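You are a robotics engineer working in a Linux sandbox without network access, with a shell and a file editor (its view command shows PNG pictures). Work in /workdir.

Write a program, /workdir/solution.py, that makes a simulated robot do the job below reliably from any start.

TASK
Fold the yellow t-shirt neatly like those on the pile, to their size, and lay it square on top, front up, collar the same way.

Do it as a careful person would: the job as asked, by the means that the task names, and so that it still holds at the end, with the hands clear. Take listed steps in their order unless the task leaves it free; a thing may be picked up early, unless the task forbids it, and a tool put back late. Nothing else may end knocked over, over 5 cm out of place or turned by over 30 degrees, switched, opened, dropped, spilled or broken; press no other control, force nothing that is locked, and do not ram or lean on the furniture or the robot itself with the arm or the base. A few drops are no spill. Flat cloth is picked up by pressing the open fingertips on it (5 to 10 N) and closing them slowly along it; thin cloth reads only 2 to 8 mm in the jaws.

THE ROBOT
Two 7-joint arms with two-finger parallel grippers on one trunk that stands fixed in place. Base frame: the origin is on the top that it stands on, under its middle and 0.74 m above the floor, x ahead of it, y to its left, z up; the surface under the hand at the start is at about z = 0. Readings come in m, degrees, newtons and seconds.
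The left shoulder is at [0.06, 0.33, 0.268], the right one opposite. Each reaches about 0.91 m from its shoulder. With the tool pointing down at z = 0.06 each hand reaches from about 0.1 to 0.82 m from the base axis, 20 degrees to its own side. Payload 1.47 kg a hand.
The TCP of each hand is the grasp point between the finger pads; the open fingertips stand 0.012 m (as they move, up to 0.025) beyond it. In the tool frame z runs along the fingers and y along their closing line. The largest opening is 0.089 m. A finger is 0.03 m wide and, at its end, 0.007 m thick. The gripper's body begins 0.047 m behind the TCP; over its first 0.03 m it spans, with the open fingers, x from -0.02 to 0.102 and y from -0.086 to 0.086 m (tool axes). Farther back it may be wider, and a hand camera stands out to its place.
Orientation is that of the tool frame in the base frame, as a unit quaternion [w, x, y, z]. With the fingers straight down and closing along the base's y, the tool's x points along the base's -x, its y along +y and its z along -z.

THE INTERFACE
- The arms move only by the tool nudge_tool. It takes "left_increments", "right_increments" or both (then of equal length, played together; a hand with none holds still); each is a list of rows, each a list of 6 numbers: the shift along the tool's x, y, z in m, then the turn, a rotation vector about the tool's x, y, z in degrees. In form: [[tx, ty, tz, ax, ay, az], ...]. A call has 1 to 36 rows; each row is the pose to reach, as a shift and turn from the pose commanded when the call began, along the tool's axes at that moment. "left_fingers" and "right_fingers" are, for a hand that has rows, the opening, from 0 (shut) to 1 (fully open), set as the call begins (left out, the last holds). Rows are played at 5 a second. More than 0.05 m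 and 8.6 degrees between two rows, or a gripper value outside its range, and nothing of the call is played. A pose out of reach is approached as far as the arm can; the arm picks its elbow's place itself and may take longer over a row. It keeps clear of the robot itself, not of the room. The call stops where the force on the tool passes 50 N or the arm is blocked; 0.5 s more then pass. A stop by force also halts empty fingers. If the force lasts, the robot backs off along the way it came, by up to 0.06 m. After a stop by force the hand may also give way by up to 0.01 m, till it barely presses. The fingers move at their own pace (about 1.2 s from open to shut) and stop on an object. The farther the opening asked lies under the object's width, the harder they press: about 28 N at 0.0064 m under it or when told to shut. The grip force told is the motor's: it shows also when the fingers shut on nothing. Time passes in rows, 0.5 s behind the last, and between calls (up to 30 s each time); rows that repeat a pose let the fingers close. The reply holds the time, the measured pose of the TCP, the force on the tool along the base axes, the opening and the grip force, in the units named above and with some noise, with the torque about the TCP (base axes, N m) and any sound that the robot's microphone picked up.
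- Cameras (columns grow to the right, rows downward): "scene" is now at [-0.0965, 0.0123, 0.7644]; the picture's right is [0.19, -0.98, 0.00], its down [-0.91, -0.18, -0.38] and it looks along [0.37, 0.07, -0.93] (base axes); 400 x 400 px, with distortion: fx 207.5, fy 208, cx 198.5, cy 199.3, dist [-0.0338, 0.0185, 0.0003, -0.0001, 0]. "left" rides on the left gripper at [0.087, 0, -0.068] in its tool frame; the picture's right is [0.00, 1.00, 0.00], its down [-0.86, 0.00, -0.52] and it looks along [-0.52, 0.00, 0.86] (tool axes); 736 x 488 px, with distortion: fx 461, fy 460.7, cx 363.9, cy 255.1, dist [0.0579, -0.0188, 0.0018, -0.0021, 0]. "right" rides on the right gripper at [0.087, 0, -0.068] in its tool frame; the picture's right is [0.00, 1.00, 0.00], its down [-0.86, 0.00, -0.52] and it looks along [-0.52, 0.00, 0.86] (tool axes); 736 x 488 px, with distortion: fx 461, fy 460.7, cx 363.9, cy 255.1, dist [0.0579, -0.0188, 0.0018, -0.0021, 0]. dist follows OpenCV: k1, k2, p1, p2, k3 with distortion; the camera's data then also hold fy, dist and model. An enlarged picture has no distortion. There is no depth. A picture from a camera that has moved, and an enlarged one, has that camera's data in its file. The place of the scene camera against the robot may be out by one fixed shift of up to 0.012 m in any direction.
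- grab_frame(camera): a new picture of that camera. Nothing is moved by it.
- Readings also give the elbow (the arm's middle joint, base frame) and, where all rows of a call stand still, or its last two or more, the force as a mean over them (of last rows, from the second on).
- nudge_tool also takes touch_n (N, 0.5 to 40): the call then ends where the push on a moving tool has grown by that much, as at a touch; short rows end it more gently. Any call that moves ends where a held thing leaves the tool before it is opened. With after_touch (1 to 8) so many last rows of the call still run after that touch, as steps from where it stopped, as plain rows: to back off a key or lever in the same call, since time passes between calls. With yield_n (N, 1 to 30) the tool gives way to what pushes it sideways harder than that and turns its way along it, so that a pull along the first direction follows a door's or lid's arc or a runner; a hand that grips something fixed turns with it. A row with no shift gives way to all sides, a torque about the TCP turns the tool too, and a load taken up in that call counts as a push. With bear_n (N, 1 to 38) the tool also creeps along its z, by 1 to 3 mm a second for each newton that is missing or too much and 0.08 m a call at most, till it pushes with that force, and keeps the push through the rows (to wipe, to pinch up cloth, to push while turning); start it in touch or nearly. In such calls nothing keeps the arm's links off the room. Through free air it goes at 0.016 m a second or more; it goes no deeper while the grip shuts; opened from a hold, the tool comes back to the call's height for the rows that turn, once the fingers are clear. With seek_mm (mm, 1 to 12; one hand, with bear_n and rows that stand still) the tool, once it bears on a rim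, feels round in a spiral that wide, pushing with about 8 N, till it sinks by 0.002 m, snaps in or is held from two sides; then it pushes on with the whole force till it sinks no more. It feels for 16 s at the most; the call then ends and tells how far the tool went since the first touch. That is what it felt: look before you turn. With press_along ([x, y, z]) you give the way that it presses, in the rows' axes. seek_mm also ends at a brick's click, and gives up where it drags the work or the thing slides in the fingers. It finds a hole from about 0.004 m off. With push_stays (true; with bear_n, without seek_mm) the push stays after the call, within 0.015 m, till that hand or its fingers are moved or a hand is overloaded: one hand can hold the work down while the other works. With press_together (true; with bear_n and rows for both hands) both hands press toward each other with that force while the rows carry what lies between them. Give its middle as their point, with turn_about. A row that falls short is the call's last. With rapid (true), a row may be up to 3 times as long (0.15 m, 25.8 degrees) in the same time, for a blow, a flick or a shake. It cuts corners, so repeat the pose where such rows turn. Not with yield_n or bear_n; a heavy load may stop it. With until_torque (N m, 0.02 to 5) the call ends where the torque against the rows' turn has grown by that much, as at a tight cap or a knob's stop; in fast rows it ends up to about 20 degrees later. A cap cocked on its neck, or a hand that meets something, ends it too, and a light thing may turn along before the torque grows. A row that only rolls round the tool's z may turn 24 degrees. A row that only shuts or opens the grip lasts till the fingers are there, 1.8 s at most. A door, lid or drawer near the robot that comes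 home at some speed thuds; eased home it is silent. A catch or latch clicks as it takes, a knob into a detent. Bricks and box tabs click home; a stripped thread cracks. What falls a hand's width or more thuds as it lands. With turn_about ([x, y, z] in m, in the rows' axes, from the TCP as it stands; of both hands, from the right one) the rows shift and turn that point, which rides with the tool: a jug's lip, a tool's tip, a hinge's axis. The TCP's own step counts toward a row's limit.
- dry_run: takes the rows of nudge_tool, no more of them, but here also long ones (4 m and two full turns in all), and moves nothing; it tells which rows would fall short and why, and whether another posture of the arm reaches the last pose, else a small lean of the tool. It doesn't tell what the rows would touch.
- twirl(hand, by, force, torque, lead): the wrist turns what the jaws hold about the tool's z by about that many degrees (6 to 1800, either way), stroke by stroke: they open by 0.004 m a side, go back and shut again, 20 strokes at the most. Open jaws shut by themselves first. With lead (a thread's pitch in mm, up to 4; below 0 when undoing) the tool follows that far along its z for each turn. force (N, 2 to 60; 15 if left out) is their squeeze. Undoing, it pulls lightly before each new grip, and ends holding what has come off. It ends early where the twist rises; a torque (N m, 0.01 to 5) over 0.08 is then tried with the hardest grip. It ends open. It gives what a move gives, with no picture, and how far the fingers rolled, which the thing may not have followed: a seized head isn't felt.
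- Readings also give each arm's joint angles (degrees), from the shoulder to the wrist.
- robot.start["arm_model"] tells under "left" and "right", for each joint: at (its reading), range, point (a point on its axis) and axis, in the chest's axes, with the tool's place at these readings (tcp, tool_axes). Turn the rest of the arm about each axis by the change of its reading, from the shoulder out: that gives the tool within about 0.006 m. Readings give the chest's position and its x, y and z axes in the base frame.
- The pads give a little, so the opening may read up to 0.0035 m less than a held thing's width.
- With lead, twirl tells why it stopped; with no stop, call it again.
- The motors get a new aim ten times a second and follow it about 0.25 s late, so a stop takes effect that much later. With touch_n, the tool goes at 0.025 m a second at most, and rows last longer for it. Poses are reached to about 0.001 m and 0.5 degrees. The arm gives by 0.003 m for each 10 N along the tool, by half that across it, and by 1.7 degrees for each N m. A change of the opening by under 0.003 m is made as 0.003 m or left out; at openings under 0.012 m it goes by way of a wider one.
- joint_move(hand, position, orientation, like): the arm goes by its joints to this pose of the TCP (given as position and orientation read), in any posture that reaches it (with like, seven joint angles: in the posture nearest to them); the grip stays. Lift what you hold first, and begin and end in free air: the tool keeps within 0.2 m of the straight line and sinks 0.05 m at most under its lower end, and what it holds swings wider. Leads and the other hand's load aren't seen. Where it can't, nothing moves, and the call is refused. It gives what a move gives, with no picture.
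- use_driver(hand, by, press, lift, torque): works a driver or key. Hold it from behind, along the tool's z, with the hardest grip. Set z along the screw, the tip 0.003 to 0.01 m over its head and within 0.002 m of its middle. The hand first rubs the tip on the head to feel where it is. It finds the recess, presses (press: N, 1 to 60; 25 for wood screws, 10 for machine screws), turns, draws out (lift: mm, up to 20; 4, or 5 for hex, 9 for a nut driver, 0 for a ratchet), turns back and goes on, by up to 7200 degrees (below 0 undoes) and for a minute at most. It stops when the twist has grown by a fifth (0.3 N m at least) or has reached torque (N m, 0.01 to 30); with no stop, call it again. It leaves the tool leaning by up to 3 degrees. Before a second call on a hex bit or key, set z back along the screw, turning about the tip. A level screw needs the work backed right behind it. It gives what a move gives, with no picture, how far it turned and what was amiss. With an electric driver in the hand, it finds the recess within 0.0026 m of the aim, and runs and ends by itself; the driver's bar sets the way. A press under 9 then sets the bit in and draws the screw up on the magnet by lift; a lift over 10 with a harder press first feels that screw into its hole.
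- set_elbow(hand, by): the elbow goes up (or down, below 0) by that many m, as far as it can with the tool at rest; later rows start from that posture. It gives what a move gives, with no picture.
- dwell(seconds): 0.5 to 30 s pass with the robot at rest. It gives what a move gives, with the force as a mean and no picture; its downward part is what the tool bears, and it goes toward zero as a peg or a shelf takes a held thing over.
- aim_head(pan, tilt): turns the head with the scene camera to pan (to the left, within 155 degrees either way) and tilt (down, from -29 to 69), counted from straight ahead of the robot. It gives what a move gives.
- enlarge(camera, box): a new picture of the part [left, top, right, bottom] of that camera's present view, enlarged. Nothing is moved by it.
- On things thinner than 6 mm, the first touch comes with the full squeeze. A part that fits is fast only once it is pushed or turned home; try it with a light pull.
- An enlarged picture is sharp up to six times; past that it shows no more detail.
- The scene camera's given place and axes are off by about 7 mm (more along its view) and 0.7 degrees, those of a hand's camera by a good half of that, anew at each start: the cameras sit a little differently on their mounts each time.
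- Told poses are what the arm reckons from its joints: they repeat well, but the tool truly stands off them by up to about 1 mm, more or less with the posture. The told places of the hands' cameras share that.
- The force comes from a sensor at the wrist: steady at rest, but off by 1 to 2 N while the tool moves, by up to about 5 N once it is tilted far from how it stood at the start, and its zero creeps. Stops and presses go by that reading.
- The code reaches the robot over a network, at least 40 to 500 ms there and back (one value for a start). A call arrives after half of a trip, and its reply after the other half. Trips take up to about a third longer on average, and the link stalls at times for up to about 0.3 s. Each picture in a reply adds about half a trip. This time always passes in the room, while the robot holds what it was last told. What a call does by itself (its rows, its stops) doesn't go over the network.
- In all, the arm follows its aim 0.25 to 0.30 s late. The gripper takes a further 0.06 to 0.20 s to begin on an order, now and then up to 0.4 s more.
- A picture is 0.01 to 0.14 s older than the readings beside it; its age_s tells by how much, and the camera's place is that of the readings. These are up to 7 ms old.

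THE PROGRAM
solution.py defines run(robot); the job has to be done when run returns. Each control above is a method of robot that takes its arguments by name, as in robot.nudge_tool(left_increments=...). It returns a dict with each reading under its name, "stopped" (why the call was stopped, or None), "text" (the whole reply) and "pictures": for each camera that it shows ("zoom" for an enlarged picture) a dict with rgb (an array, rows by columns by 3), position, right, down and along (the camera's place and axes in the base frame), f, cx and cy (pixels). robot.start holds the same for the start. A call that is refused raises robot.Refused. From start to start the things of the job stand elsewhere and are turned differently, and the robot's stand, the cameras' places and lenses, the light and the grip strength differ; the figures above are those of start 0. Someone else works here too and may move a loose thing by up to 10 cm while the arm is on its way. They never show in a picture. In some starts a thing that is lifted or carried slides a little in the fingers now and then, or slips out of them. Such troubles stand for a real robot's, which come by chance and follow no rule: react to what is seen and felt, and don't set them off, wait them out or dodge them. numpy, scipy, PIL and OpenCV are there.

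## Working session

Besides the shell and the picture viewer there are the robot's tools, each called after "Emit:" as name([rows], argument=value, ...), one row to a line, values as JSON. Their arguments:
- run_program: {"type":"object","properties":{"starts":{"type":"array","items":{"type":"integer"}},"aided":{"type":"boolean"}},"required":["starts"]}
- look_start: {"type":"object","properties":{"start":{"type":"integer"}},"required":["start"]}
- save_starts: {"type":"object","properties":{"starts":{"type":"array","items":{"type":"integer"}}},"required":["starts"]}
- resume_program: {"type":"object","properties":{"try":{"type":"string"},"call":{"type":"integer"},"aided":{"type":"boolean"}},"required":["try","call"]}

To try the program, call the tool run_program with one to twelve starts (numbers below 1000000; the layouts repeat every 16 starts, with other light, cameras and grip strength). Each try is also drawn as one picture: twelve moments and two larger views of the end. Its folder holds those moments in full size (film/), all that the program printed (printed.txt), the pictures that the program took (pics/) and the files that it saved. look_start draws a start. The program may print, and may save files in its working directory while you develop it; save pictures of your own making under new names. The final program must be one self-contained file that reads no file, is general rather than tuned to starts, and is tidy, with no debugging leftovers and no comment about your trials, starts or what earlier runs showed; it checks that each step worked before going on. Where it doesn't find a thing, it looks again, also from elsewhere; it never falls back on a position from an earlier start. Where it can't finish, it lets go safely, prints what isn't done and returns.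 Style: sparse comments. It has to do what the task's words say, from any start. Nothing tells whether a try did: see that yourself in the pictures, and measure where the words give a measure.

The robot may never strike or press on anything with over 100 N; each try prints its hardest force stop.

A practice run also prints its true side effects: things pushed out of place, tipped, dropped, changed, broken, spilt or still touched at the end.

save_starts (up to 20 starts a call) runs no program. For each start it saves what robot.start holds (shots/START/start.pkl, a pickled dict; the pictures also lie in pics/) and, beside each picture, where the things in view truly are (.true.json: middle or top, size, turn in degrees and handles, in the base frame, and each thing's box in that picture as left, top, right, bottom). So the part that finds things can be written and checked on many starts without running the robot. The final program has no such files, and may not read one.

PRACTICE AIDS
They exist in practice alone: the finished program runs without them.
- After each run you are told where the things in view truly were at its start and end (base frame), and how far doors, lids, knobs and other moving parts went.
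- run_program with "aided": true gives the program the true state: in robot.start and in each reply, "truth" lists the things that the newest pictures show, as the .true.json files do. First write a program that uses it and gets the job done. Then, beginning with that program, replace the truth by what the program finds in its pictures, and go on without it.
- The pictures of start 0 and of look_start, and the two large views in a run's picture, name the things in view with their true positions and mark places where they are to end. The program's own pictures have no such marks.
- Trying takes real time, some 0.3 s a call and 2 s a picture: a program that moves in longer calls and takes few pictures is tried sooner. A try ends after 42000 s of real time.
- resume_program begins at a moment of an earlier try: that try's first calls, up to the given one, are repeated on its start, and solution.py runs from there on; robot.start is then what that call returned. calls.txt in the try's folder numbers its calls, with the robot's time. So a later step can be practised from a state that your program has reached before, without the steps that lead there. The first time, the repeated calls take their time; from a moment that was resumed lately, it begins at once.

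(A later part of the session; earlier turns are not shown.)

```bash
cd /workdir; for d in runs/019_*; do echo "== $d"; grep "FLAWS\|TROUBLE\|MOVED\|STEP\|MODE\|TAUT\|FAULTS\|SHORT" $d/log.txt | cut -c1-200; done
```

```text
== runs/019_start128
MODE ['flat']
STEP spread
   SHORT left [-0.001  0.002 -0.005 -0.022 -0.469  0.445] left joints allow a turn about the tool's z of: [160.0, -270.0] | right joints allow a turn about the tool's z of: [70.0, -350.0]
TAUT from 0.213 to 0.411 pull 2.2
STEP by_hem
   SHORT right [ 0.004 -0.001 -0.004 -0.572 -0.406 -0.405] left joints allow a turn about the tool's z of: [130.0, -230.0] | right joints allow a turn about the tool's z of: [40.0, -300.0]
FLAWS flat [0.357 0.2   0.267 0.248] strip [4.238 1.397 0.261 0.21 ]
STEP by_shoulders
   SHORT left [-0.001  0.001 -0.005  0.304 -0.497 -0.338] left joints allow a turn about the tool's z of: [230.0, -170.0]
   SHORT right [ 0.001  0.004 -0.003  0.043 -0.241 -0.69 ] left joints allow a turn about the tool's z of: [360.0, -50.0] | right joints allow a turn about the tool's z of: [230.0, -120.0]
TAUT from 0.200 to 0.217 pull 1.8
FLAWS flat [0.143 0.24  0.233 0.126] strip [4.35  1.249 0.148 0.106]
STEP tuck
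TAUT from 0.362 to 0.381 pull 1.7
FLAWS flat [5.607 7.    7.833 3.721] strip [0.501 0.178 0.202 0.346]
STEP stack
   SHORT right [-0.     0.    -0.006 -0.338 -0.304 -0.113] left joints allow a turn about the tool's z of: [360.0, -60.0] | right joints allow a turn about the tool's z of: [80.0, -260.0]
== runs/019_start130
MODE ['strip']
STEP spread
TAUT from 0.217 to 0.424 pull 2.2
FLAWS flat [5.607 0.96  6.333 0.265] strip [0.507 1.22  0.76  2.295]
STEP by_hem
   SHORT left [ 0.001 -0.003 -0.004  0.146 -0.258  0.599] left joints allow a turn about the tool's z of: [240.0, -130.0] | right joints allow a turn about the tool's z of: [230.0, -270.0]
FLAWS flat [0.286 0.12  0.1   0.282] strip [4.281 1.387 0.369 0.107]
STEP tuck
TAUT from 0.366 to 0.389 pull 2.3
FLAWS flat [5.607 7.    7.833 3.328] strip [0.507 0.202 0.35  0.015]
STEP by_shoulders
TAUT from 0.123 to 0.142 pull 1.5
FLAWS flat [2.143 0.64  1.4   1.173] strip [1.408 1.528 0.243 0.993]
STEP by_hem
   SHORT left [-0.    -0.    -0.005 -0.01  -0.253  0.143] left joints allow a turn about the tool's z of: [250.0, -120.0] | right joints allow a turn about the tool's z of: [200.0, -290.0]
TAUT from 0.086 to 0.226 pull 2.3
FLAWS flat [0.857 0.04  0.333 0.056] strip [3.492 1.174 0.332 0.089]
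STEP tuck
TAUT from 0.360 to 0.390 pull 2.3
FLAWS flat [5.607 7.    7.833 3.119] strip [0.478 0.163 0.382 0.111]
STEP stack
   SHORT left [-0.001  0.002 -0.005 -0.121 -0.352  0.287] left joints allow a turn about the tool's z of: [340.0, -90.0] | right joints allow a turn about the tool's z of: [60.0, -360.0]
   FAULTS [0.    0.    0.    0.    0.    0.009 0.    0.    0.   ] {'l': [0.2, 0.38, 0.26, 76.03, -30.99, 0.02], 'r': [0.16, 0.26, 0.26, -85.88, -24.19, 6.22]}
== runs/019_start131
MODE ['packet']
STEP spread
TAUT from 0.223 to 0.410 pull 1.6
FLAWS flat [5.607 7.    7.833 1.267] strip [0.592 0.939 0.781 2.952]
STEP by_hem
FLAWS flat [0.107 0.04  0.067 0.043] strip [4.245 1.309 0.255 0.049]
STEP tuck
TAUT from 0.366 to 0.391 pull 1.5
FLAWS flat [5.607 7.    7.833 2.791] strip [0.666 0.114 0.38  0.309]
STEP stack
   SHORT left [ 0.     0.001 -0.005  0.309 -0.431  0.412] left joints allow a turn about the tool's z of: [290.0, -70.0] | right joints allow a turn about the tool's z of: [70.0, -360.0]
   SHORT right [-0.001 -0.002 -0.005  0.184 -0.184 -0.049] left joints allow a turn about the tool's z of: [340.0, -110.0] | right joints allow a turn about the tool's z of: [60.0, -320.0]
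== runs/019_start133
MODE ['slip']
STEP spread
TAUT from 0.220 to 0.435 pull 2.0
STEP by_hem
   SHORT left [ 0.003 -0.002 -0.004  0.1   -0.54   0.61 ] left joints allow a turn about the tool's z of: [230.0, -130.0] | right joints allow a turn about the tool's z of: [230.0, -280.0]
TROUBLE by_hem Trouble('the cloth is not in the fingers')
STEP by_hem
TROUBLE by_hem Trouble('the cloth is not in the fingers')
STEP spread
TAUT from 0.427 to 0.492 pull 2.2
STEP by_hem
FLAWS flat [0.429 0.2   1.3   0.065] strip [4.529 3.023 0.309 0.093]
STEP by_shoulders
   SHORT right [-0.    -0.002 -0.005  0.306 -0.161 -0.015] left joints allow a turn about the tool's z of: [300.0, -60.0] | right joints allow a turn about the tool's z of: [290.0, -110.0]
TAUT from 0.200 to 0.221 pull 1.8
FLAWS flat [0.786 0.68  1.067 0.056] strip [3.38  1.467 0.377 0.107]
STEP by_hem
TAUT from 0.199 to 0.213 pull 2.1
FLAWS flat [0.679 0.44  0.333 0.792] strip [3.494 0.995 0.075 0.944]
STEP tuck
TAUT from 0.369 to 0.401 pull 2.2
FLAWS flat [5.607 7.    7.833 2.634] strip [0.454 0.194 0.59  0.037]
STEP stack
   SHORT right [-0.    -0.002 -0.006  0.282 -0.425 -0.515] left joints allow a turn about the tool's z of: [360.0, -120.0] | right joints allow a turn about the tool's z of: [60.0, -290.0]
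   SHORT right [-0.001 -0.001 -0.008  0.1    0.092 -0.044] left joints allow a turn about the tool's z of: [320.0, -120.0] | right joints allow a turn about the tool's z of: [60.0, -310.0]
== runs/019_start134
MODE ['strip']
STEP spread
TAUT from 0.214 to 0.411 pull 1.9
STEP by_hem
   SHORT left [ 0.     0.    -0.006 -0.174 -0.528  0.124] left joints allow a turn about the tool's z of: [180.0, -180.0] | right joints allow a turn about the tool's z of: [120.0, -220.0]
FLAWS flat [0.286 0.2   0.067 0.031] strip [4.304 1.247 0.133 0.049]
STEP tuck
TAUT from 0.366 to 0.395 pull 1.8
FLAWS flat [5.607 7.    7.833 4.054] strip [0.579 0.077 0.12  0.181]
STEP by_shoulders
   SHORT left [ 0.    -0.001 -0.006  0.164 -0.207  0.474] left joints allow a turn about the tool's z of: [330.0, -10.0] | right joints allow a turn about the tool's z of: [40.0, -360.0]
   SHORT right [-0.001  0.003 -0.005 -0.038 -0.133 -0.446] left joints allow a turn about the tool's z of: [330.0, -10.0] | right joints allow a turn about the tool's z of: [40.0, -360.0]
TAUT from 0.125 to 0.135 pull 0.5
FLAWS flat [1.893 1.4   0.933 1.483] strip [1.481 1.067 0.449 0.032]
STEP by_hem
TAUT from 0.158 to 0.173 pull 1.8
FLAWS flat [1.5   0.6   0.733 0.951] strip [2.085 1.458 0.318 0.514]
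STEP by_shoulders
   SHORT left [-0.     0.001 -0.005  0.138 -0.283  0.035] left joints allow a turn about the tool's z of: [250.0, -90.0] | right joints allow a turn about the tool's z of: [190.0, -170.0]
TAUT from 0.198 to 0.239 pull 2.1
FLAWS flat [0.321 0.48  0.433 0.185] strip [4.457 2.809 0.277 0.174]
STEP tuck
TAUT from 0.358 to 0.381 pull 1.8
FLAWS flat [5.607 7.    7.833 4.335] strip [0.205 0.336 0.031 0.078]
STEP stack
   SHORT left [ 0.001  0.    -0.006  0.249 -0.332  0.21 ] left joints allow a turn about the tool's z of: [180.0, -180.0] | right joints allow a turn about the tool's z of: [130.0, -220.0]
   SHORT left [-0.001  0.001 -0.007 -0.132 -0.26   0.624] left joints allow a turn about the tool's z of: [200.0, -180.0] | right joints allow a turn about the tool's z of: [140.0, -200.0]
   SHORT left [ 0.     0.001 -0.006  0.338 -0.091  0.204] left joints allow a turn about the tool's z of: [200.0, -170.0] | right joints allow a turn about the tool's z of: [150.0, -200.0]
== runs/019_start135
MODE ['packet']
STEP spread
TAUT from 0.217 to 0.413 pull 1.9
STEP by_hem
   SHORT left [-0.003 -0.001 -0.007 -0.157 -0.51   0.294] left joints allow a turn about the tool's z of: [170.0, -200.0] | right joints allow a turn about the tool's z of: [100.0, -240.0]
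FLAWS flat [0.286 0.28  0.1   0.316] strip [4.242 1.699 0.09  0.134]
STEP tuck
TAUT from 0.365 to 0.387 pull 2.2
FLAWS flat [5.607 7.    7.833 3.358] strip [0.591 0.308 0.189 0.02 ]
STEP stack
== runs/019_start136
MODE ['flat']
STEP spread
TAUT from 0.214 to 0.418 pull 2.1
FLAWS flat [5.607 1.04  6.433 0.53 ] strip [0.454 1.217 1.013 2.606]
STEP by_hem
   SHORT left [ 0.002  0.    -0.004  0.086 -0.472  0.314] left joints allow a turn about the tool's z of: [230.0, -130.0] | right joints allow a turn about the tool's z of: [230.0, -270.0]
   SHORT right [-0.001  0.003 -0.004  0.036  0.051 -0.187] left joints allow a turn about the tool's z of: [230.0, -130.0] | right joints allow a turn about the tool's z of: [230.0, -270.0]
FLAWS flat [0.179 0.16  0.067 0.094] strip [4.301 1.51  0.288 0.036]
STEP by_shoulders
TAUT from 0.201 to 0.222 pull 1.8
FLAWS flat [0.143 0.08  0.3   0.076] strip [3.734 1.038 0.105 0.03 ]
STEP tuck
   SHORT left [-0.296 -0.088 -0.159 57.512 -2.169 -1.476] left hand out of reach, approached as far as the arm can: row 7 (row 7: the arm would meet the other arm; short by 0.034 m and 2.0 degrees) | 
   SHORT right [-0.07   0.155 -0.127 57.07   1.773  0.25 ] left hand out of reach, approached as far as the arm can: row 7 (row 7: the arm would meet the other arm; short by 0.034 m and 2.0 degrees) |
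TROUBLE tuck Trouble('a hand fell short by 0.35 m: None')
STEP spread
TAUT from 0.428 to 0.456 pull 2.4
STEP by_hem
FLAWS flat [4.5   1.24  2.033 0.876] strip [2.974 3.915 1.007 1.593]
STEP by_shoulders
   SHORT right [ 0.     0.001 -0.007  0.186 -0.716  0.161] left joints allow a turn about the tool's z of: [300.0, -70.0] | right joints allow a turn about the tool's z of: [260.0, -100.0]
TAUT from 0.207 to 0.239 pull 1.9
   FAULTS [0.    0.    0.    0.    0.    0.007 0.    0.    0.   ] {'l': [0.18, -0.04, 0.02, 77.39, 0.0, -0.0], 'r': [0.14, -0.28, 0.02, 77.22, -26.81, -15.82]}
FLAWS flat [0.464 1.28  0.933 0.017] strip [3.205 2.432 0.812 1.969]
STEP by_hem
   SHORT left [ 0.004 -0.    -0.004  0.21  -0.561  0.176] left joints allow a turn about the tool's z of: [210.0, -150.0] | right joints allow a turn about the tool's z of: [230.0, -310.0]
FLAWS flat [0.571 0.4   0.333 0.173] strip [4.044 2.032 0.2   0.214]
STEP tuck
TAUT from 0.364 to 0.380 pull 2.5
FLAWS flat [5.607 7.    7.833 2.103] strip [0.415 0.21  0.233 0.269]
STEP stack
   SHORT left [-0.001 -0.    -0.007 -0.004 -0.185  0.694] left joints allow a turn about the tool's z of: [250.0, -110.0] | right joints allow a turn about the tool's z of: [50.0, -360.0]
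== runs/019_start137
MODE ['strip']
STEP spread
TAUT from 0.215 to 0.408 pull 0.7
FLAWS flat [5.607 1.24  6.3   0.398] strip [0.589 1.078 0.544 3.538]
STEP by_hem
FLAWS flat [0.357 0.08  0.167 0.157] strip [4.235 1.838 0.202 0.111]
STEP tuck
TAUT from 0.374 to 0.400 pull 1.8
FLAWS flat [5.607 7.    7.833 2.591] strip [0.428 0.39  0.454 0.206]
STEP by_shoulders
   SHORT left [-0.001 -0.003 -0.007 -0.084 -0.04   0.961] left joints allow a turn about the tool's z of: [260.0, -90.0] | right joints allow a turn about the tool's z of: [150.0, -190.0]
TAUT from 0.128 to 0.140 pull 2.0
   FAULTS [0.007 0.    0.    0.    0.    0.    0.    0.    0.007] {'l': [0.24, 0.24, 0.21, -13.5, -16.68, 7.01], 'r': [0.37, 0.19, 0.21, -22.74, -33.84, 14.06]}
STEP by_hem
   FAULTS [0.    0.    0.    0.    0.    0.    0.    0.    0.014] {'l': [0.2, 0.1, 0.07, -108.73, 2.4, 4.08], 'r': [0.32, 0.07, 0.07, 73.12, -1.61, -2.09]}
   FAULTS [0.   0.   0.   0.   0.   0.   0.   0.   0.01] {'r': [0.32, 0.07, 0.05, 73.24, -5.95, -0.87]}
   SHORT right [-0.002 -0.    -0.005  0.326 -0.495 -0.321] left joints allow a turn about the tool's z of: [190.0, -290.0] | right joints allow a turn about the tool's z of: [200.0, -150.0]
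TAUT from 0.126 to 0.225 pull 2.1
   FAULTS [0.    0.006 0.    0.    0.    0.    0.    0.    0.018] {'l': [0.23, -0.34, 0.11, -97.94, 3.2, -3.66], 'r': [0.45, -0.34, 0.11, 84.89, -11.99, 0.59]}
FLAWS flat [0.786 0.16  0.433 0.298] strip [3.638 2.061 0.06  0.011]
STEP tuck
TAUT from 0.355 to 0.383 pull 1.8
FLAWS flat [5.607 7.    7.833 3.113] strip [0.661 0.333 0.233 0.091]
STEP stack
   SHORT left [ 0.     0.001 -0.006  0.206 -0.23  -0.04 ] left joints allow a turn about the tool's z of: [290.0, -90.0] | right joints allow a turn about the tool's z of: [110.0, -360.0]
== runs/019_start139
MODE ['packet']
STEP spread
TAUT from 0.216 to 0.421 pull 2.5
FLAWS flat [5.607 1.32  6.933 0.133] strip [0.561 1.565 0.821 3.042]
STEP by_hem
   SHORT left [-0.    -0.002 -0.006  0.408  0.051  0.499] left joints allow a turn about the tool's z of: [240.0, -120.0] | right joints allow a turn about the tool's z of: [230.0, -260.0]
FLAWS flat [0.357 0.2   0.033 0.232] strip [4.283 1.301 0.294 0.143]
STEP tuck
TAUT from 0.362 to 0.389 pull 2.1
FLAWS flat [5.607 7.    7.833 2.723] strip [0.449 0.321 0.282 0.42 ]
STEP stack
FLAWS packet [0.185 0.172 0.418 0.049 0.233 0.124 0.23  0.328 0.032]
STEP by_shoulders
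   SHORT right [ 0.001  0.    -0.006  0.313 -0.09  -0.404] left joints allow a turn about the tool's z of: [250.0, -120.0] | right joints allow a turn about the tool's z of: [200.0, -150.0]
TAUT from 0.121 to 0.148 pull 1.8
FLAWS flat [1.536 1.28  0.6   1.041] strip [1.495 1.319 0.169 0.975]
STEP by_hem
   SHORT left [-0.     0.001 -0.005  0.094 -0.016  0.307] left joints allow a turn about the tool's z of: [200.0, -170.0] | right joints allow a turn about the tool's z of: [360.0, -150.0]
TAUT from 0.143 to 0.149 pull 1.7
FLAWS flat [1.643 0.6   0.033 1.939] strip [2.199 1.546 0.085 1.628]
STEP by_shoulders
TAUT from 0.203 to 0.227 pull 1.6
FLAWS flat [0.286 0.28  0.167 0.28 ] strip [3.717 1.204 0.011 0.499]
STEP tuck
TAUT from 0.359 to 0.380 pull 2.1
FLAWS flat [5.607 7.    7.833 2.391] strip [0.456 0.217 0.362 0.157]
STEP stack
FLAWS packet [0.184 0.048 0.144 0.117 0.328 0.068 0.243 0.455 0.203]
== runs/019_start140
MODE ['flat']
STEP spread
TAUT from 0.219 to 0.424 pull 1.9
FLAWS flat [5.607 0.8   6.533 0.024] strip [0.502 1.284 1.117 3.694]
STEP by_hem
   SHORT left [ 0.002 -0.002 -0.005 -0.079 -0.386  0.772] left joints allow a turn about the tool's z of: [240.0, -120.0] | right joints allow a turn about the tool's z of: [210.0, -260.0]
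FLAWS flat [0.25  0.16  0.2   0.046] strip [4.198 1.056 0.366 0.07 ]
STEP by_shoulders
   FAULTS [0.    0.    0.    0.    0.02  0.    0.    0.    0.033] {'r': [0.29, -0.13, 0.27, 52.36, 0.96, 6.24]}
   FAULTS [0.    0.    0.    0.    0.01  0.    0.    0.    0.014] {'r': [0.28, -0.12, 0.26, 82.0, -2.83, 8.24]}
   SHORT left [ 0.001 -0.001 -0.005  0.029 -0.205  0.65 ] left joints allow a turn about the tool's z of: [60.0, -300.0] | right joints allow a turn about the tool's z of: [360.0, -120.0]
TAUT from 0.201 to 0.221 pull 1.3
FLAWS flat [0.214 0.2   0.133 0.198] strip [4.153 1.13  0.176 0.082]
STEP tuck
TAUT from 0.364 to 0.388 pull 2.2
FLAWS flat [5.607 7.    7.833 2.645] strip [0.326 0.252 0.276 0.334]
STEP stack
   FAULTS [0.    0.    0.    0.    0.005 0.    0.    0.    0.008] {'r': [0.29, -0.14, 0.24, 51.6, -0.06, 4.55]}
   FAULTS [0.   0.02 0.   0.   0.   0.   0.   0.   0.  ] {'l': [0.15, 0.33, 0.26, 93.56, -62.21, -27.13], 'r': [0.16, 0.21, 0.26, 95.06, -0.86, 16.03]}
== runs/019_start141
MODE ['strip']
STEP spread
TAUT from 0.216 to 0.412 pull 1.8
STEP by_hem
   SHORT left [ 0.001  0.001 -0.006  0.055 -0.212  0.594] left joints allow a turn about the tool's z of: [130.0, -230.0] | right joints allow a turn about the tool's z of: [40.0, -300.0]
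FLAWS flat [0.214 0.2   0.1   0.077] strip [4.514 2.074 0.192 0.04 ]
STEP tuck
TAUT from 0.367 to 0.392 pull 2.4
FLAWS flat [5.607 7.    7.833 3.429] strip [0.488 0.192 0.142 0.056]
STEP by_shoulders
   SHORT left [-0.001  0.002 -0.007 -0.006 -0.135  0.177] left joints allow a turn about the tool's z of: [130.0, -280.0] | right joints allow a turn about the tool's z of: [80.0, -270.0]
   SHORT right [ 0.002 -0.002 -0.004  0.251 -0.895  0.068] left joints allow a turn about the tool's z of: [130.0, -280.0] | right joints allow a turn about the tool's z of: [80.0, -270.0]
TAUT from 0.126 to 0.144 pull 1.8
FLAWS flat [5.607 1.44  7.667 3.604] strip [0.872 0.818 0.317 0.147]
STEP stack
== runs/019_start143
MODE ['packet']
STEP spread
TAUT from 0.213 to 0.389 pull 2.1
STEP by_hem
   SHORT right [ 0.001  0.001 -0.005 -0.122 -0.377 -0.45 ] left joints allow a turn about the tool's z of: [130.0, -230.0] | right joints allow a turn about the tool's z of: [50.0, -300.0]
FLAWS flat [0.321 0.08  0.067 0.129] strip [4.326 1.558 0.264 0.133]
STEP tuck
TAUT from 0.367 to 0.388 pull 2.0
FLAWS flat [5.607 7.    7.833 3.335] strip [0.348 0.518 0.178 0.117]
STEP stack
   SHORT right [-0.002 -0.001 -0.005 -0.049 -0.431 -0.335] left joints allow a turn about the tool's z of: [360.0, -80.0] | right joints allow a turn about the tool's z of: [290.0, -100.0]
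```

```bash
cd /workdir; cat dev/rect.py; ls runs/019_start128 runs/019_start128/film runs/019_start128/pics | head -80
```

```text
"""rect.py run 'start:tag' ... : top views in the shirt's frame, 5 cm ticks"""
import sys,pickle,cv2,numpy as np
exec(''.join(open('/workdir/dev/'+f).read() for f in ('p1.py','p2.py','p3.py')))
a=sys.argv[1:]; cols=4; S=480; out='/tmp/m.png'
if '-c' in a: i=a.index('-c'); cols=int(a[i+1]); del a[i:i+2]
if '-w' in a: i=a.index('-w'); S=int(a[i+1]); del a[i:i+2]
if '-o' in a: i=a.index('-o'); out=a[i+1]; del a[i:i+2]
ims=[]
for item in a[1:]:
  ns,tags=item.split(':')
  for n in ns.split(','):
    D=pickle.load(open(f'/workdir/runs/{a[0]}_start{n}/data.pkl','rb'))
    for L in D['looks']:
        if not any(L['tag'].startswith(t) for t in tags.split(',')) or L['picture'] is None: continue
        if L['tag'].startswith('end') or L['tag'].startswith('on pile'):
            F=Frame(*L['pile'][:2]); half=0.17; c=0.11; z=0.06
        elif L.get('frame') is None: continue
        else: F=Frame(*L['frame']); half=0.27; c=0.21; z=0.005
        t=np.linspace(-half,half,S); U,V=np.meshgrid(-t,t+c)
        im=sample(L['picture'],joined(F.at(U,V),z)).copy()
        px=lambda u,v:(int((half-u)/2/half*S),int((v-c+half)/2/half*S))
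        for u in np.arange(-0.25,0.26,0.05):
            for v in np.arange(-0.05,0.5,0.05): cv2.circle(im,px(u,v),1,(0,0,255),-1)
        cv2.drawMarker(im,px(0,0),(255,0,0),0,12)
        if z>0.01: cv2.rectangle(im,px(0.0945,-0.005),px(-0.0945,0.224),(255,0,0),1)
        Y=(L['truth'] or {}).get('yellow')
        if Y:
            for p in Y['own_corners']: cv2.circle(im,px(*F.local(np.array(p[:2]))),3,(0,150,0),-1)
        cv2.putText(im,f"{n} {L['tag']}",(3,14),0,0.5,(255,0,0),1); ims.append(im)
ims+=[0*ims[0]]*(-len(ims)%cols)
cv2.imwrite(out,np.vstack([np.hstack(ims[i:i+cols]) for i in range(0,len(ims),cols)])[...,::-1])
runs/019_start128:
calls.txt
data.pkl
film
film.png
log.txt
pics
printed.txt
solution.py

runs/019_start128/film:
00_0s.png
01_21s.png
02_35s.png
03_57s.png
04_81s.png
05_114s.png
06_163s.png
07_203s.png
08_228s.png
09_271s.png
10_321s.png
11_335s.png

runs/019_start128/pics:
000_left.json
000_left.png
000_right.json
000_right.png
000_scene.json
000_scene.png
007_scene.json
007_scene.png
010_zoom.json
010_zoom.png
011_zoom.json
011_zoom.png
014_zoom.json
014_zoom.png
015_zoom.json
015_zoom.png
022_scene.json
022_scene.png
023_scene.json
023_scene.png
024_zoom.json
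024_zoom.png
025_zoom.json
025_zoom.png
027_left.json
027_left.png
033_scene.json
033_scene.png
055_scene.json
055_scene.png
056_zoom.json
056_zoom.png
057_zoom.json
057_zoom.png
062_scene.json
062_scene.png
076_scene.json
076_scene.png
077_zoom.json
077_zoom.png
078_zoom.json
078_zoom.png
083_scene.json
083_scene.png
095_zoom.json
095_zoom.png
109_scene.json
109_scene.png
110_zoom.json
110_zoom.png
111_zoom.json
111_zoom.png
116_scene.json
116_scene.png
130_scene.json
```

```bash
cd /workdir; python3 dev/rect.py 019 "130,134,137,141:hem,shoulders,strip" -w 330 -c 6 -o /tmp/m.png; python3 dev/rect.py 019 "133,136,139:cuffs,hem,shoulders,strip,end" -w 300 -c 7 -o /tmp/m2.png
```

```text
(no output)
```

View /tmp/m.png

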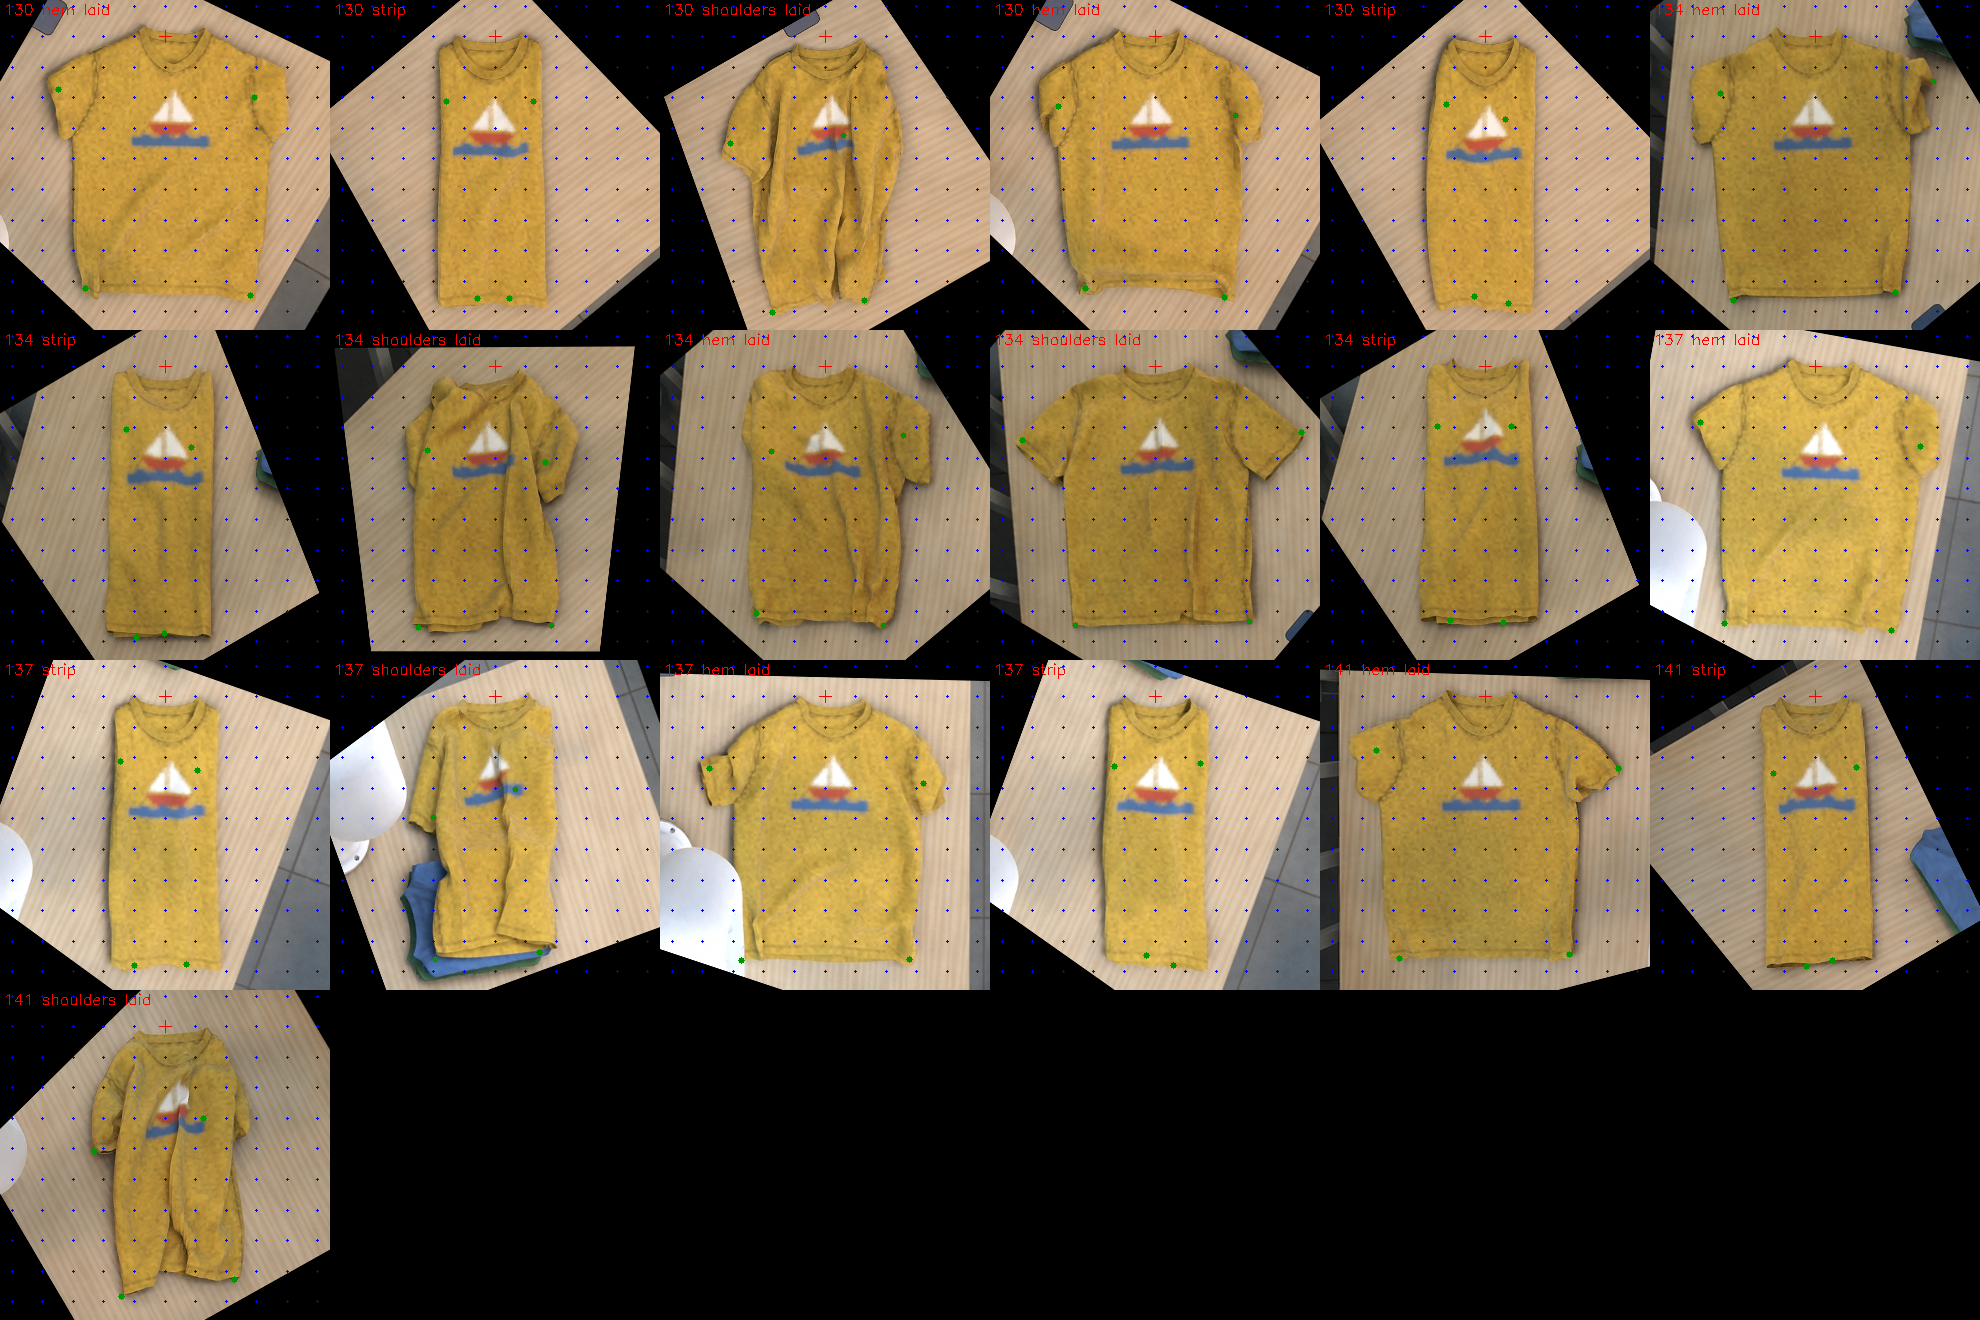

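View /tmp/m2.png

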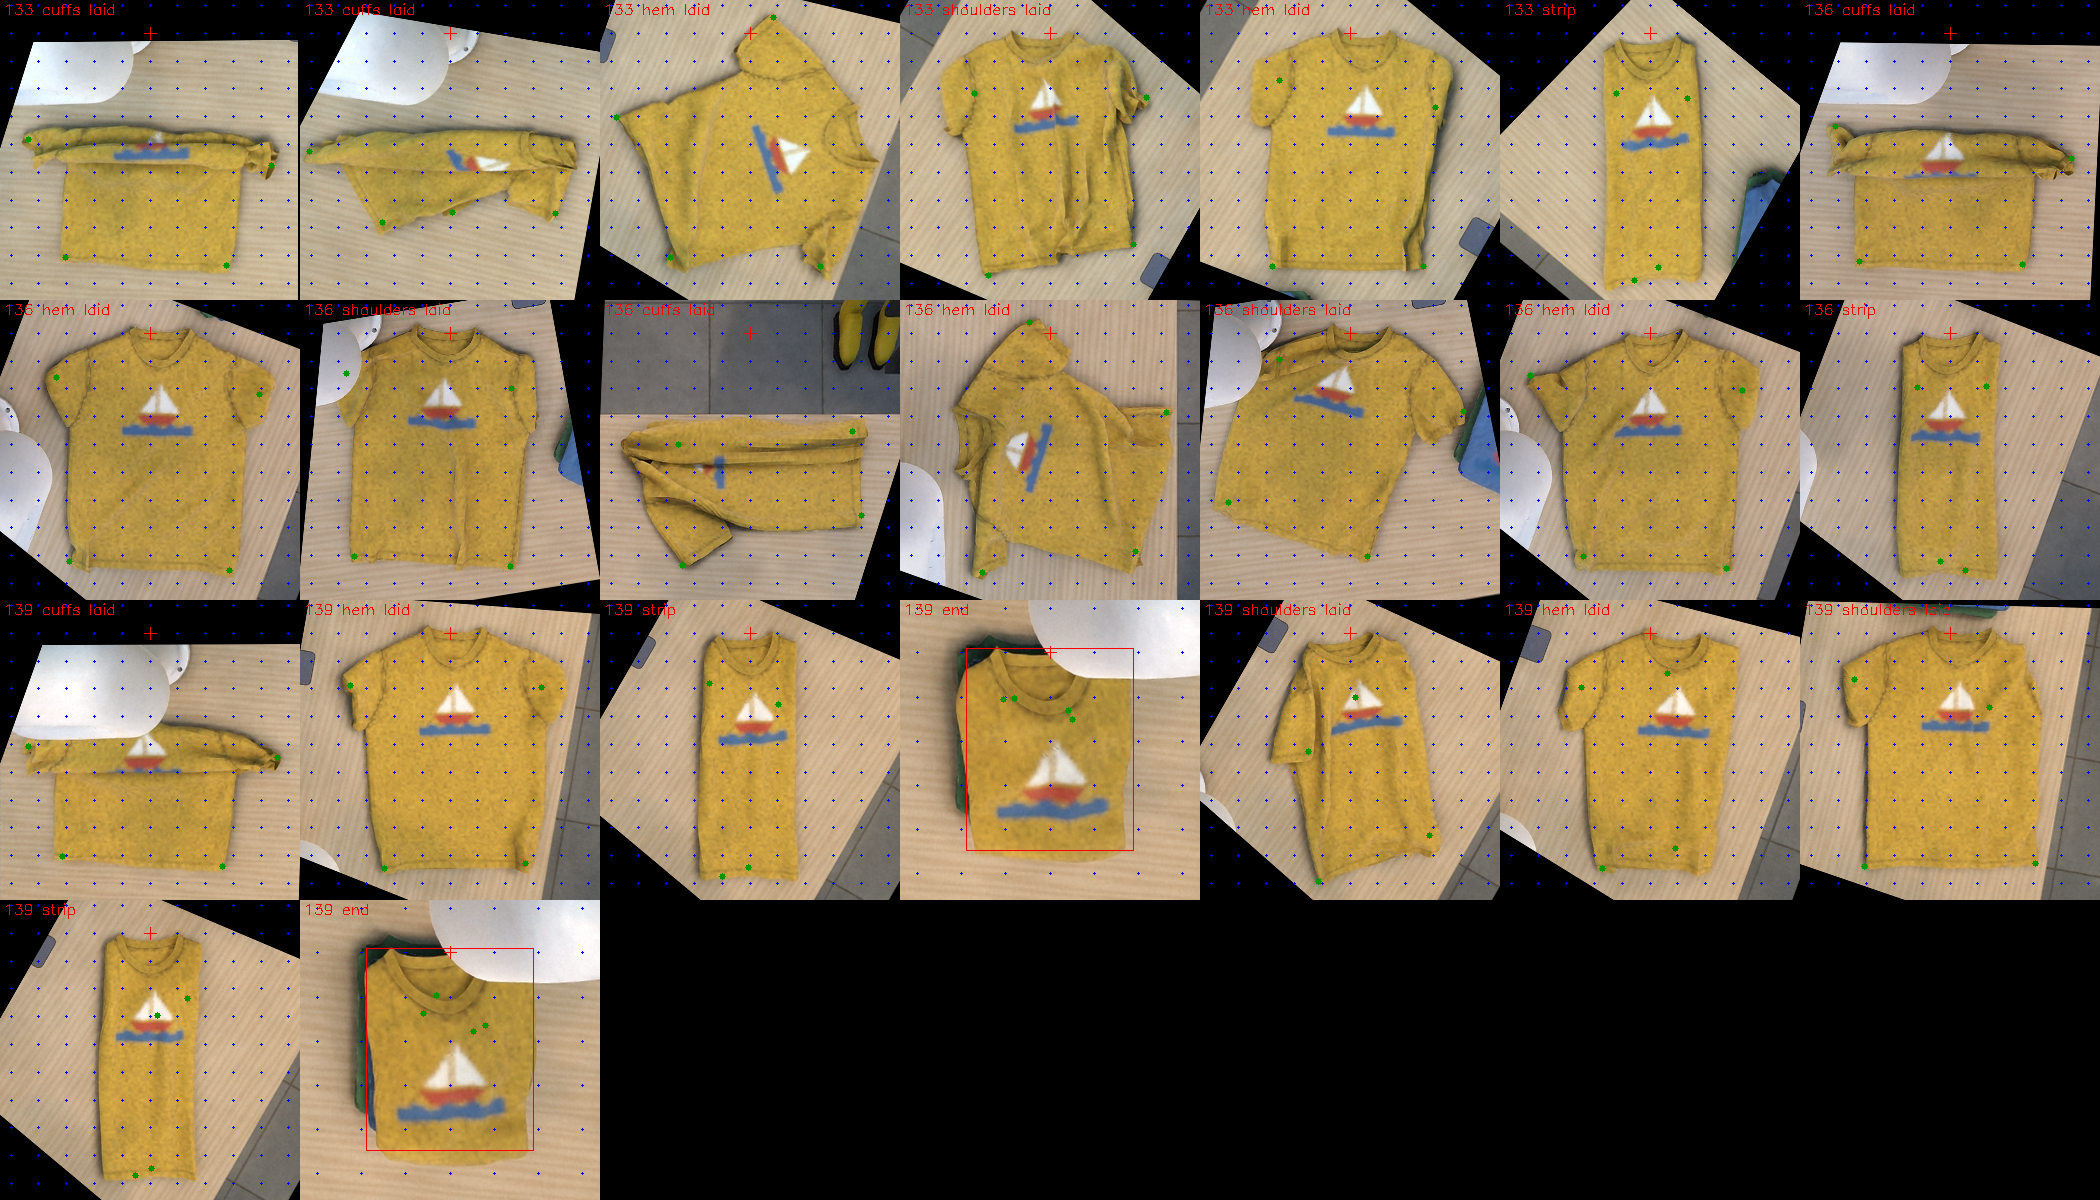

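```bash
cd /workdir; awk '/STEP tuck/{c++} c==1' runs/019_start136/log.txt | head -75 | cut -c1-220
```

```text
STEP tuck
PLAN cost 0.500 [ 0.304 -0.282  0.    76.833  0.357] {'left': -89, 'right': -90} [ 0.36 -0.26] -180.0 -1.0 crowd 0.005 cpu 4.2
PLAN cost 0.225 [ 0.34  -0.132  0.    76.835  0.362] {'left': -90, 'right': 90} [ 0.48 -0.26] 20.0 1.0 crowd 0.005 cpu 4.4
#105 joint_move left t=213.7 real=5329 
   l 0.162 -0.091 0.122 h-13 l(-0,0) F[-0.6, 0.7, -0.1] w0.0502 g0 q[71, 0, 5, 132, 0, 48, 62] sw0.00 ex0.07
   r 0.400 -0.330 0.330 h79 l(0,0) F[0.0, -0.1, 0.1] w0.0502 g0 q[1, -26, -1, 121, 0, 84, -78] sw0.00 ex-0.03
#106 joint_move right t=215.8 real=5423 
   l 0.163 -0.091 0.122 h-13 l(-0,-0) F[-0.7, 0.7, 0.0] w0.0502 g0 q[71, 0, 5, 132, 0, 48, 62] sw0.00 ex0.07
   r 0.516 -0.172 0.122 h167 l(-0,-0) F[0.1, -0.1, 0.3] w0.0502 g0 q[-8, 9, 28, 121, -5, 50, -143] sw0.02 ex0.15
#107 {'left_fingers': 0.45, 'right_fingers': 0.45} rows=6 t=217.7 real=5507 
   l 0.164 -0.091 0.012 h-13 l(0,0) F[-0.7, 0.1, 0.2] w0.0399 g0 q[70, 13, 5, 136, -3, 30, 65] sw0.01 ex0.10
   r 0.516 -0.173 0.012 h166 l(0,0) F[0.0, -0.1, 0.4] w0.0399 g0 q[-5, 22, 23, 125, -15, 34, -136] sw0.04 ex0.22
#109 {'bear_n': 6} rows=4 t=219.3 real=5581 
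   l 0.164 -0.091 0.002 h-13 l(0,0) F[-1.1, 0.2, 1.8] w0.0399 g0 q[70, 15, 5, 136, -3, 28, 65] sw0.01 ex0.10
   r 0.516 -0.173 0.004 h166 l(0,0) F[-0.7, -0.3, 3.0] w0.0399 g1 q[-4, 23, 23, 125, -16, 33, -136] sw0.05 ex0.22
#110 {'bear_n': 6} rows=4 t=220.7 real=5643 
   l 0.164 -0.091 0.002 h-13 l(0,0) F[-1.4, 1.4, 5.7] w0.0403 g2 q[70, 15, 5, 136, -3, 28, 65] sw0.01 ex0.10
   r 0.516 -0.173 0.003 h166 l(0,0) F[-1.1, -0.7, 6.6] w0.0399 g2 q[-4, 23, 23, 125, -16, 33, -135] sw0.05 ex0.22
#111 {'bear_n': 6, 'left_fingers': 0.0, 'right_fingers': 0.0} rows=1 t=226.3 real=5974 
   l 0.165 -0.092 0.003 h-13 l(0,-0) F[-1.6, -0.3, 5.5] w0.0043 g9 q[70, 14, 5, 136, -3, 28, 65] sw0.01 ex0.10
   r 0.517 -0.173 0.004 h166 l(0,0) F[-0.7, -0.8, 6.2] w0.0050 g8 q[-4, 23, 23, 125, -16, 33, -135] sw0.04 ex0.22
#112 {} rows=29 t=229.2 real=6091 
   l 0.145 -0.170 0.187 h-13 l(-2,-1) F[-0.4, 0.2, 0.1] w0.0040 g8 q[71, 7, 8, 111, 1, 60, 66] sw0.00 ex0.08
   r 0.494 -0.266 0.219 h167 l(2,0) F[-0.1, 0.5, -0.5] w0.0040 g7 q[-91, 29, 110, 121, -29, 69, -134] sw0.14 ex0.11
   SHORT left [-0.296 -0.088 -0.159 57.512 -2.169 -1.476] left hand out of reach, approached as far as the arm can: row 7 (row 7: the arm would meet the other arm; short by 0.034 m and 2.0 degrees) | left joints allow a 
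   SHORT right [-0.07   0.155 -0.127 57.07   1.773  0.25 ] left hand out of reach, approached as far as the arm can: row 7 (row 7: the arm would meet the other arm; short by 0.034 m and 2.0 degrees) | left joints allow a
TROUBLE tuck Trouble('a hand fell short by 0.35 m: None')
#113 set_elbow right t=230.5 real=6123 
   l 0.146 -0.170 0.186 h-13 l(-2,-1) F[-0.4, 0.0, 0.0] w0.0040 g8 q[71, 7, 8, 111, 1, 60, 66] sw0.00 ex0.08
   r 0.494 -0.266 0.219 h166 l(2,0) F[-0.2, 0.0, 0.0] w0.0040 g7 q[-115, 13, 127, 123, -11, 63, -148] sw0.05 ex0.08
#114 {} rows=7 t=232.7 real=6199 
   l 0.164 -0.091 0.063 h-13 l(-0,-0) F[-0.7, -0.4, 0.1] w0.0040 g8 q[67, 6, 8, 135, -1, 38, 64] sw0.00 ex0.08
   r 0.517 -0.174 0.064 h167 l(0,-0) F[0.1, 0.1, 0.0] w0.0040 g7 q[-115, -20, 133, 124, 21, 43, -163] sw0.07 ex0.15
#115 {'left_fingers': 0.56, 'right_fingers': 0.56} rows=1 t=234.1 real=6277 
   l 0.164 -0.091 0.063 h-13 l(0,-0) F[-0.8, 0.1, 0.1] w0.0495 g0 q[67, 6, 8, 135, -1, 38, 64] sw0.00 ex0.08
   r 0.517 -0.174 0.064 h167 l(0,-0) F[0.1, 0.0, 0.0] w0.0505 g0 q[-115, -20, 133, 124, 21, 43, -163] sw0.07 ex0.15
#116 {} rows=2 t=235.3 real=6281 
   l 0.164 -0.092 0.150 h-13 l(0,-0) F[-0.7, 0.1, -0.5] w0.0495 g0 q[67, -3, 8, 129, 0, 53, 62] sw0.00 ex0.07
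   r 0.517 -0.174 0.150 h167 l(0,0) F[0.1, 0.1, 0.4] w0.0505 g0 q[-110, -9, 127, 119, 8, 55, -154] sw0.03 ex0.13
#117 joint_move left t=238.3 real=6291 
   l 0.398 0.300 0.330 h-13 l(-0,0) F[-0.7, 0.0, -0.3] w0.0495 g0 q[5, -26, 0, 121, 0, 85, -7] sw0.00 ex-0.02
   r 0.517 -0.174 0.150 h167 l(0,0) F[0.0, 0.1, 0.1] w0.0505 g0 q[-110, -9, 127, 119, 8, 55, -154] sw0.03 ex0.13
#118 joint_move right t=241.6 real=6303 
   l 0.398 0.300 0.330 h-13 l(-0,0) F[-0.7, 0.0, -0.1] w0.0495 g0 q[5, -26, 0, 121, 0, 85, -7] sw0.00 ex-0.02
   r 0.400 -0.331 0.330 h90 l(0,-0) F[-0.1, 0.0, 0.1] w0.0505 g0 q[0, -26, 0, 121, 0, 84, -89] sw0.00 ex-0.02
== failed tuck call 121 {'name': 'yellow t-shirt', 'centre': [0.317, -0.139, 0.011], 'corners': [[0.551, -0.13, 0.009], [0.142, -0.039, 0.006], [0.187, -0.251, 0.007], [0.512, -0.244, 0.012]], 'top_z': 0.037, 'own_corner
STEP spread
#122 joint_move right t=245.6 real=6318 
   l 0.398 0.300 0.330 h-13 l(-0,0) F[-0.6, 0.1, -0.3] w0.0495 g0 q[5, -26, 0, 121, 0, 85, -7] sw0.00 ex-0.02
   r 0.435 -0.194 0.270 h-22 l(-0,0) F[0.1, -0.1, 0.0] w0.0505 g0 q[16, -15, 3, 121, 1, 73, 41] sw0.00 ex0.03
PLAN cost 0.054 [ 0.339 -0.152  0.    77.084  0.429] {'left': -90, 'right': 89} [ 0.56 -0.32] 0.0 1.0 crowd 0.002 cpu 2.0
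#124 joint_move left t=251.4 real=6340 
   l 0.130 -0.103 0.122 h-9 l(-0,0) F[-0.7, 0.6, -0.2] w0.0495 g0 q[75, 0, 5, 130, 0, 48, 71] sw0.00 ex0.07
   r 0.435 -0.194 0.270 h-22 l(-0,0) F[0.1, -0.2, 0.2] w0.0505 g0 q[16, -15, 3, 121, 1, 73, 41] sw0.00 ex0.03
#125 joint_move right t=255.6 real=6354 
   l 0.130 -0.103 0.122 h-9 l(-0,0) F[-0.9, 0.6, -0.2] w0.0495 g0 q[75, 0, 5, 130, 0, 48, 71] sw0.00 ex0.07
   r 0.548 -0.200 0.122 h146 l(-0,-0) F[-0.1, 0.0, 0.0] w0.0505 g0 q[14, 12, 0, 116, 0, 51, -131] sw0.00 ex0.17
#126 {'left_fingers': 0.34, 'right_fingers': 0.34} rows=6 t=257.5 real=6388 
   l 0.132 -0.104 0.012 h-8 l(0,-0) F[-0.7, -0.3, 0.0] w0.0297 g0 q[75, 14, 5, 135, -3, 30, 74] sw0.01 ex0.09
   r 0.549 -0.200 0.012 h146 l(-0,-0) F[-0.1, 0.0, 0.3] w0.0304 g0 q[14, 23, 0, 120, 0, 36, -130] sw0.00 ex0.22
#128 {'bear_n': 6} rows=4 t=259.1 real=6475 
   l 0.132 -0.105 0.004 h-8 l(0,-0) F[-1.0, 1.3, 4.3] w0.0297 g0 q[75, 15, 5, 135, -3, 29, 74] sw0.01 ex0.09
   r 0.549 -0.199 0.006 h146 l(-0,0) F[-1.5, -0.1, 5.5] w0.0304 g1 q[14, 24, 0, 120, 0, 35, -130] sw0.00 ex0.22
#129 {'bear_n': 6, 'left_fingers': 0.0, 'right_fingers': 0.0} rows=1 t=261.3 real=6562 
   l 0.132 -0.106 0.004 h-9 l(1,-1) F[-0.8, 0.2, 5.3] w0.0040 g28 q[75, 15, 5, 135, -3, 28, 75] sw0.01 ex0.09
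   r 0.550 -0.200 0.006 h146 l(-0,0) F[-1.2, -0.8, 6.2] w0.0023 g28 q[13, 24, 1, 119, 0, 35, -131] sw0.00 ex0.22
#130 {'bear_n': 2, 'right_fingers': 0.39} rows=1 t=262.8 real=6603 
   l 0.132 -0.106 0.004 h-9 l(1,-1) F[-0.8, 0.1, 5.2] w0.0040 g28 q[75, 15, 5, 135, -3, 28, 75] sw0.01 ex0.09
   r 0.548 -0.200 0.005 h146 l(-0,0) F[0.0, 0.0, 0.3] w0.0353 g0 q[13, 24, 1, 120, 0, 35, -130] sw0.00 ex0.22
#131 {} rows=2 t=263.8 real=6633 
   l 0.132 -0.106 0.004 h-9 l(1,-1) F[-0.9, 0.2, 5.3] w0.0040 g28 q[75, 15, 5, 135, -3, 28, 75] sw0.01 ex0.09
   r 0.549 -0.199 0.012 h147 l(0,0) F[-0.1, 0.0, -0.1] w0.0353 g0 q[13, 23, 1, 120, 0, 35, -131] sw0.00 ex0.22
#132 {'bear_n': 8} rows=4 t=265.2 real=6687 
   l 0.132 -0.106 0.004 h-9 l(1,-1) F[-0.8, 0.1, 5.3] w0.0040 g28 q[75, 15, 5, 135, -3, 28, 75] sw0.01 ex0.09
   r 0.550 -0.199 0.003 h147 l(-0,-0) F[-1.6, -0.1, 7.9] w0.0356 g1 q[13, 25, 1, 120, -1, 34, -131] sw0.00 ex0.23
```

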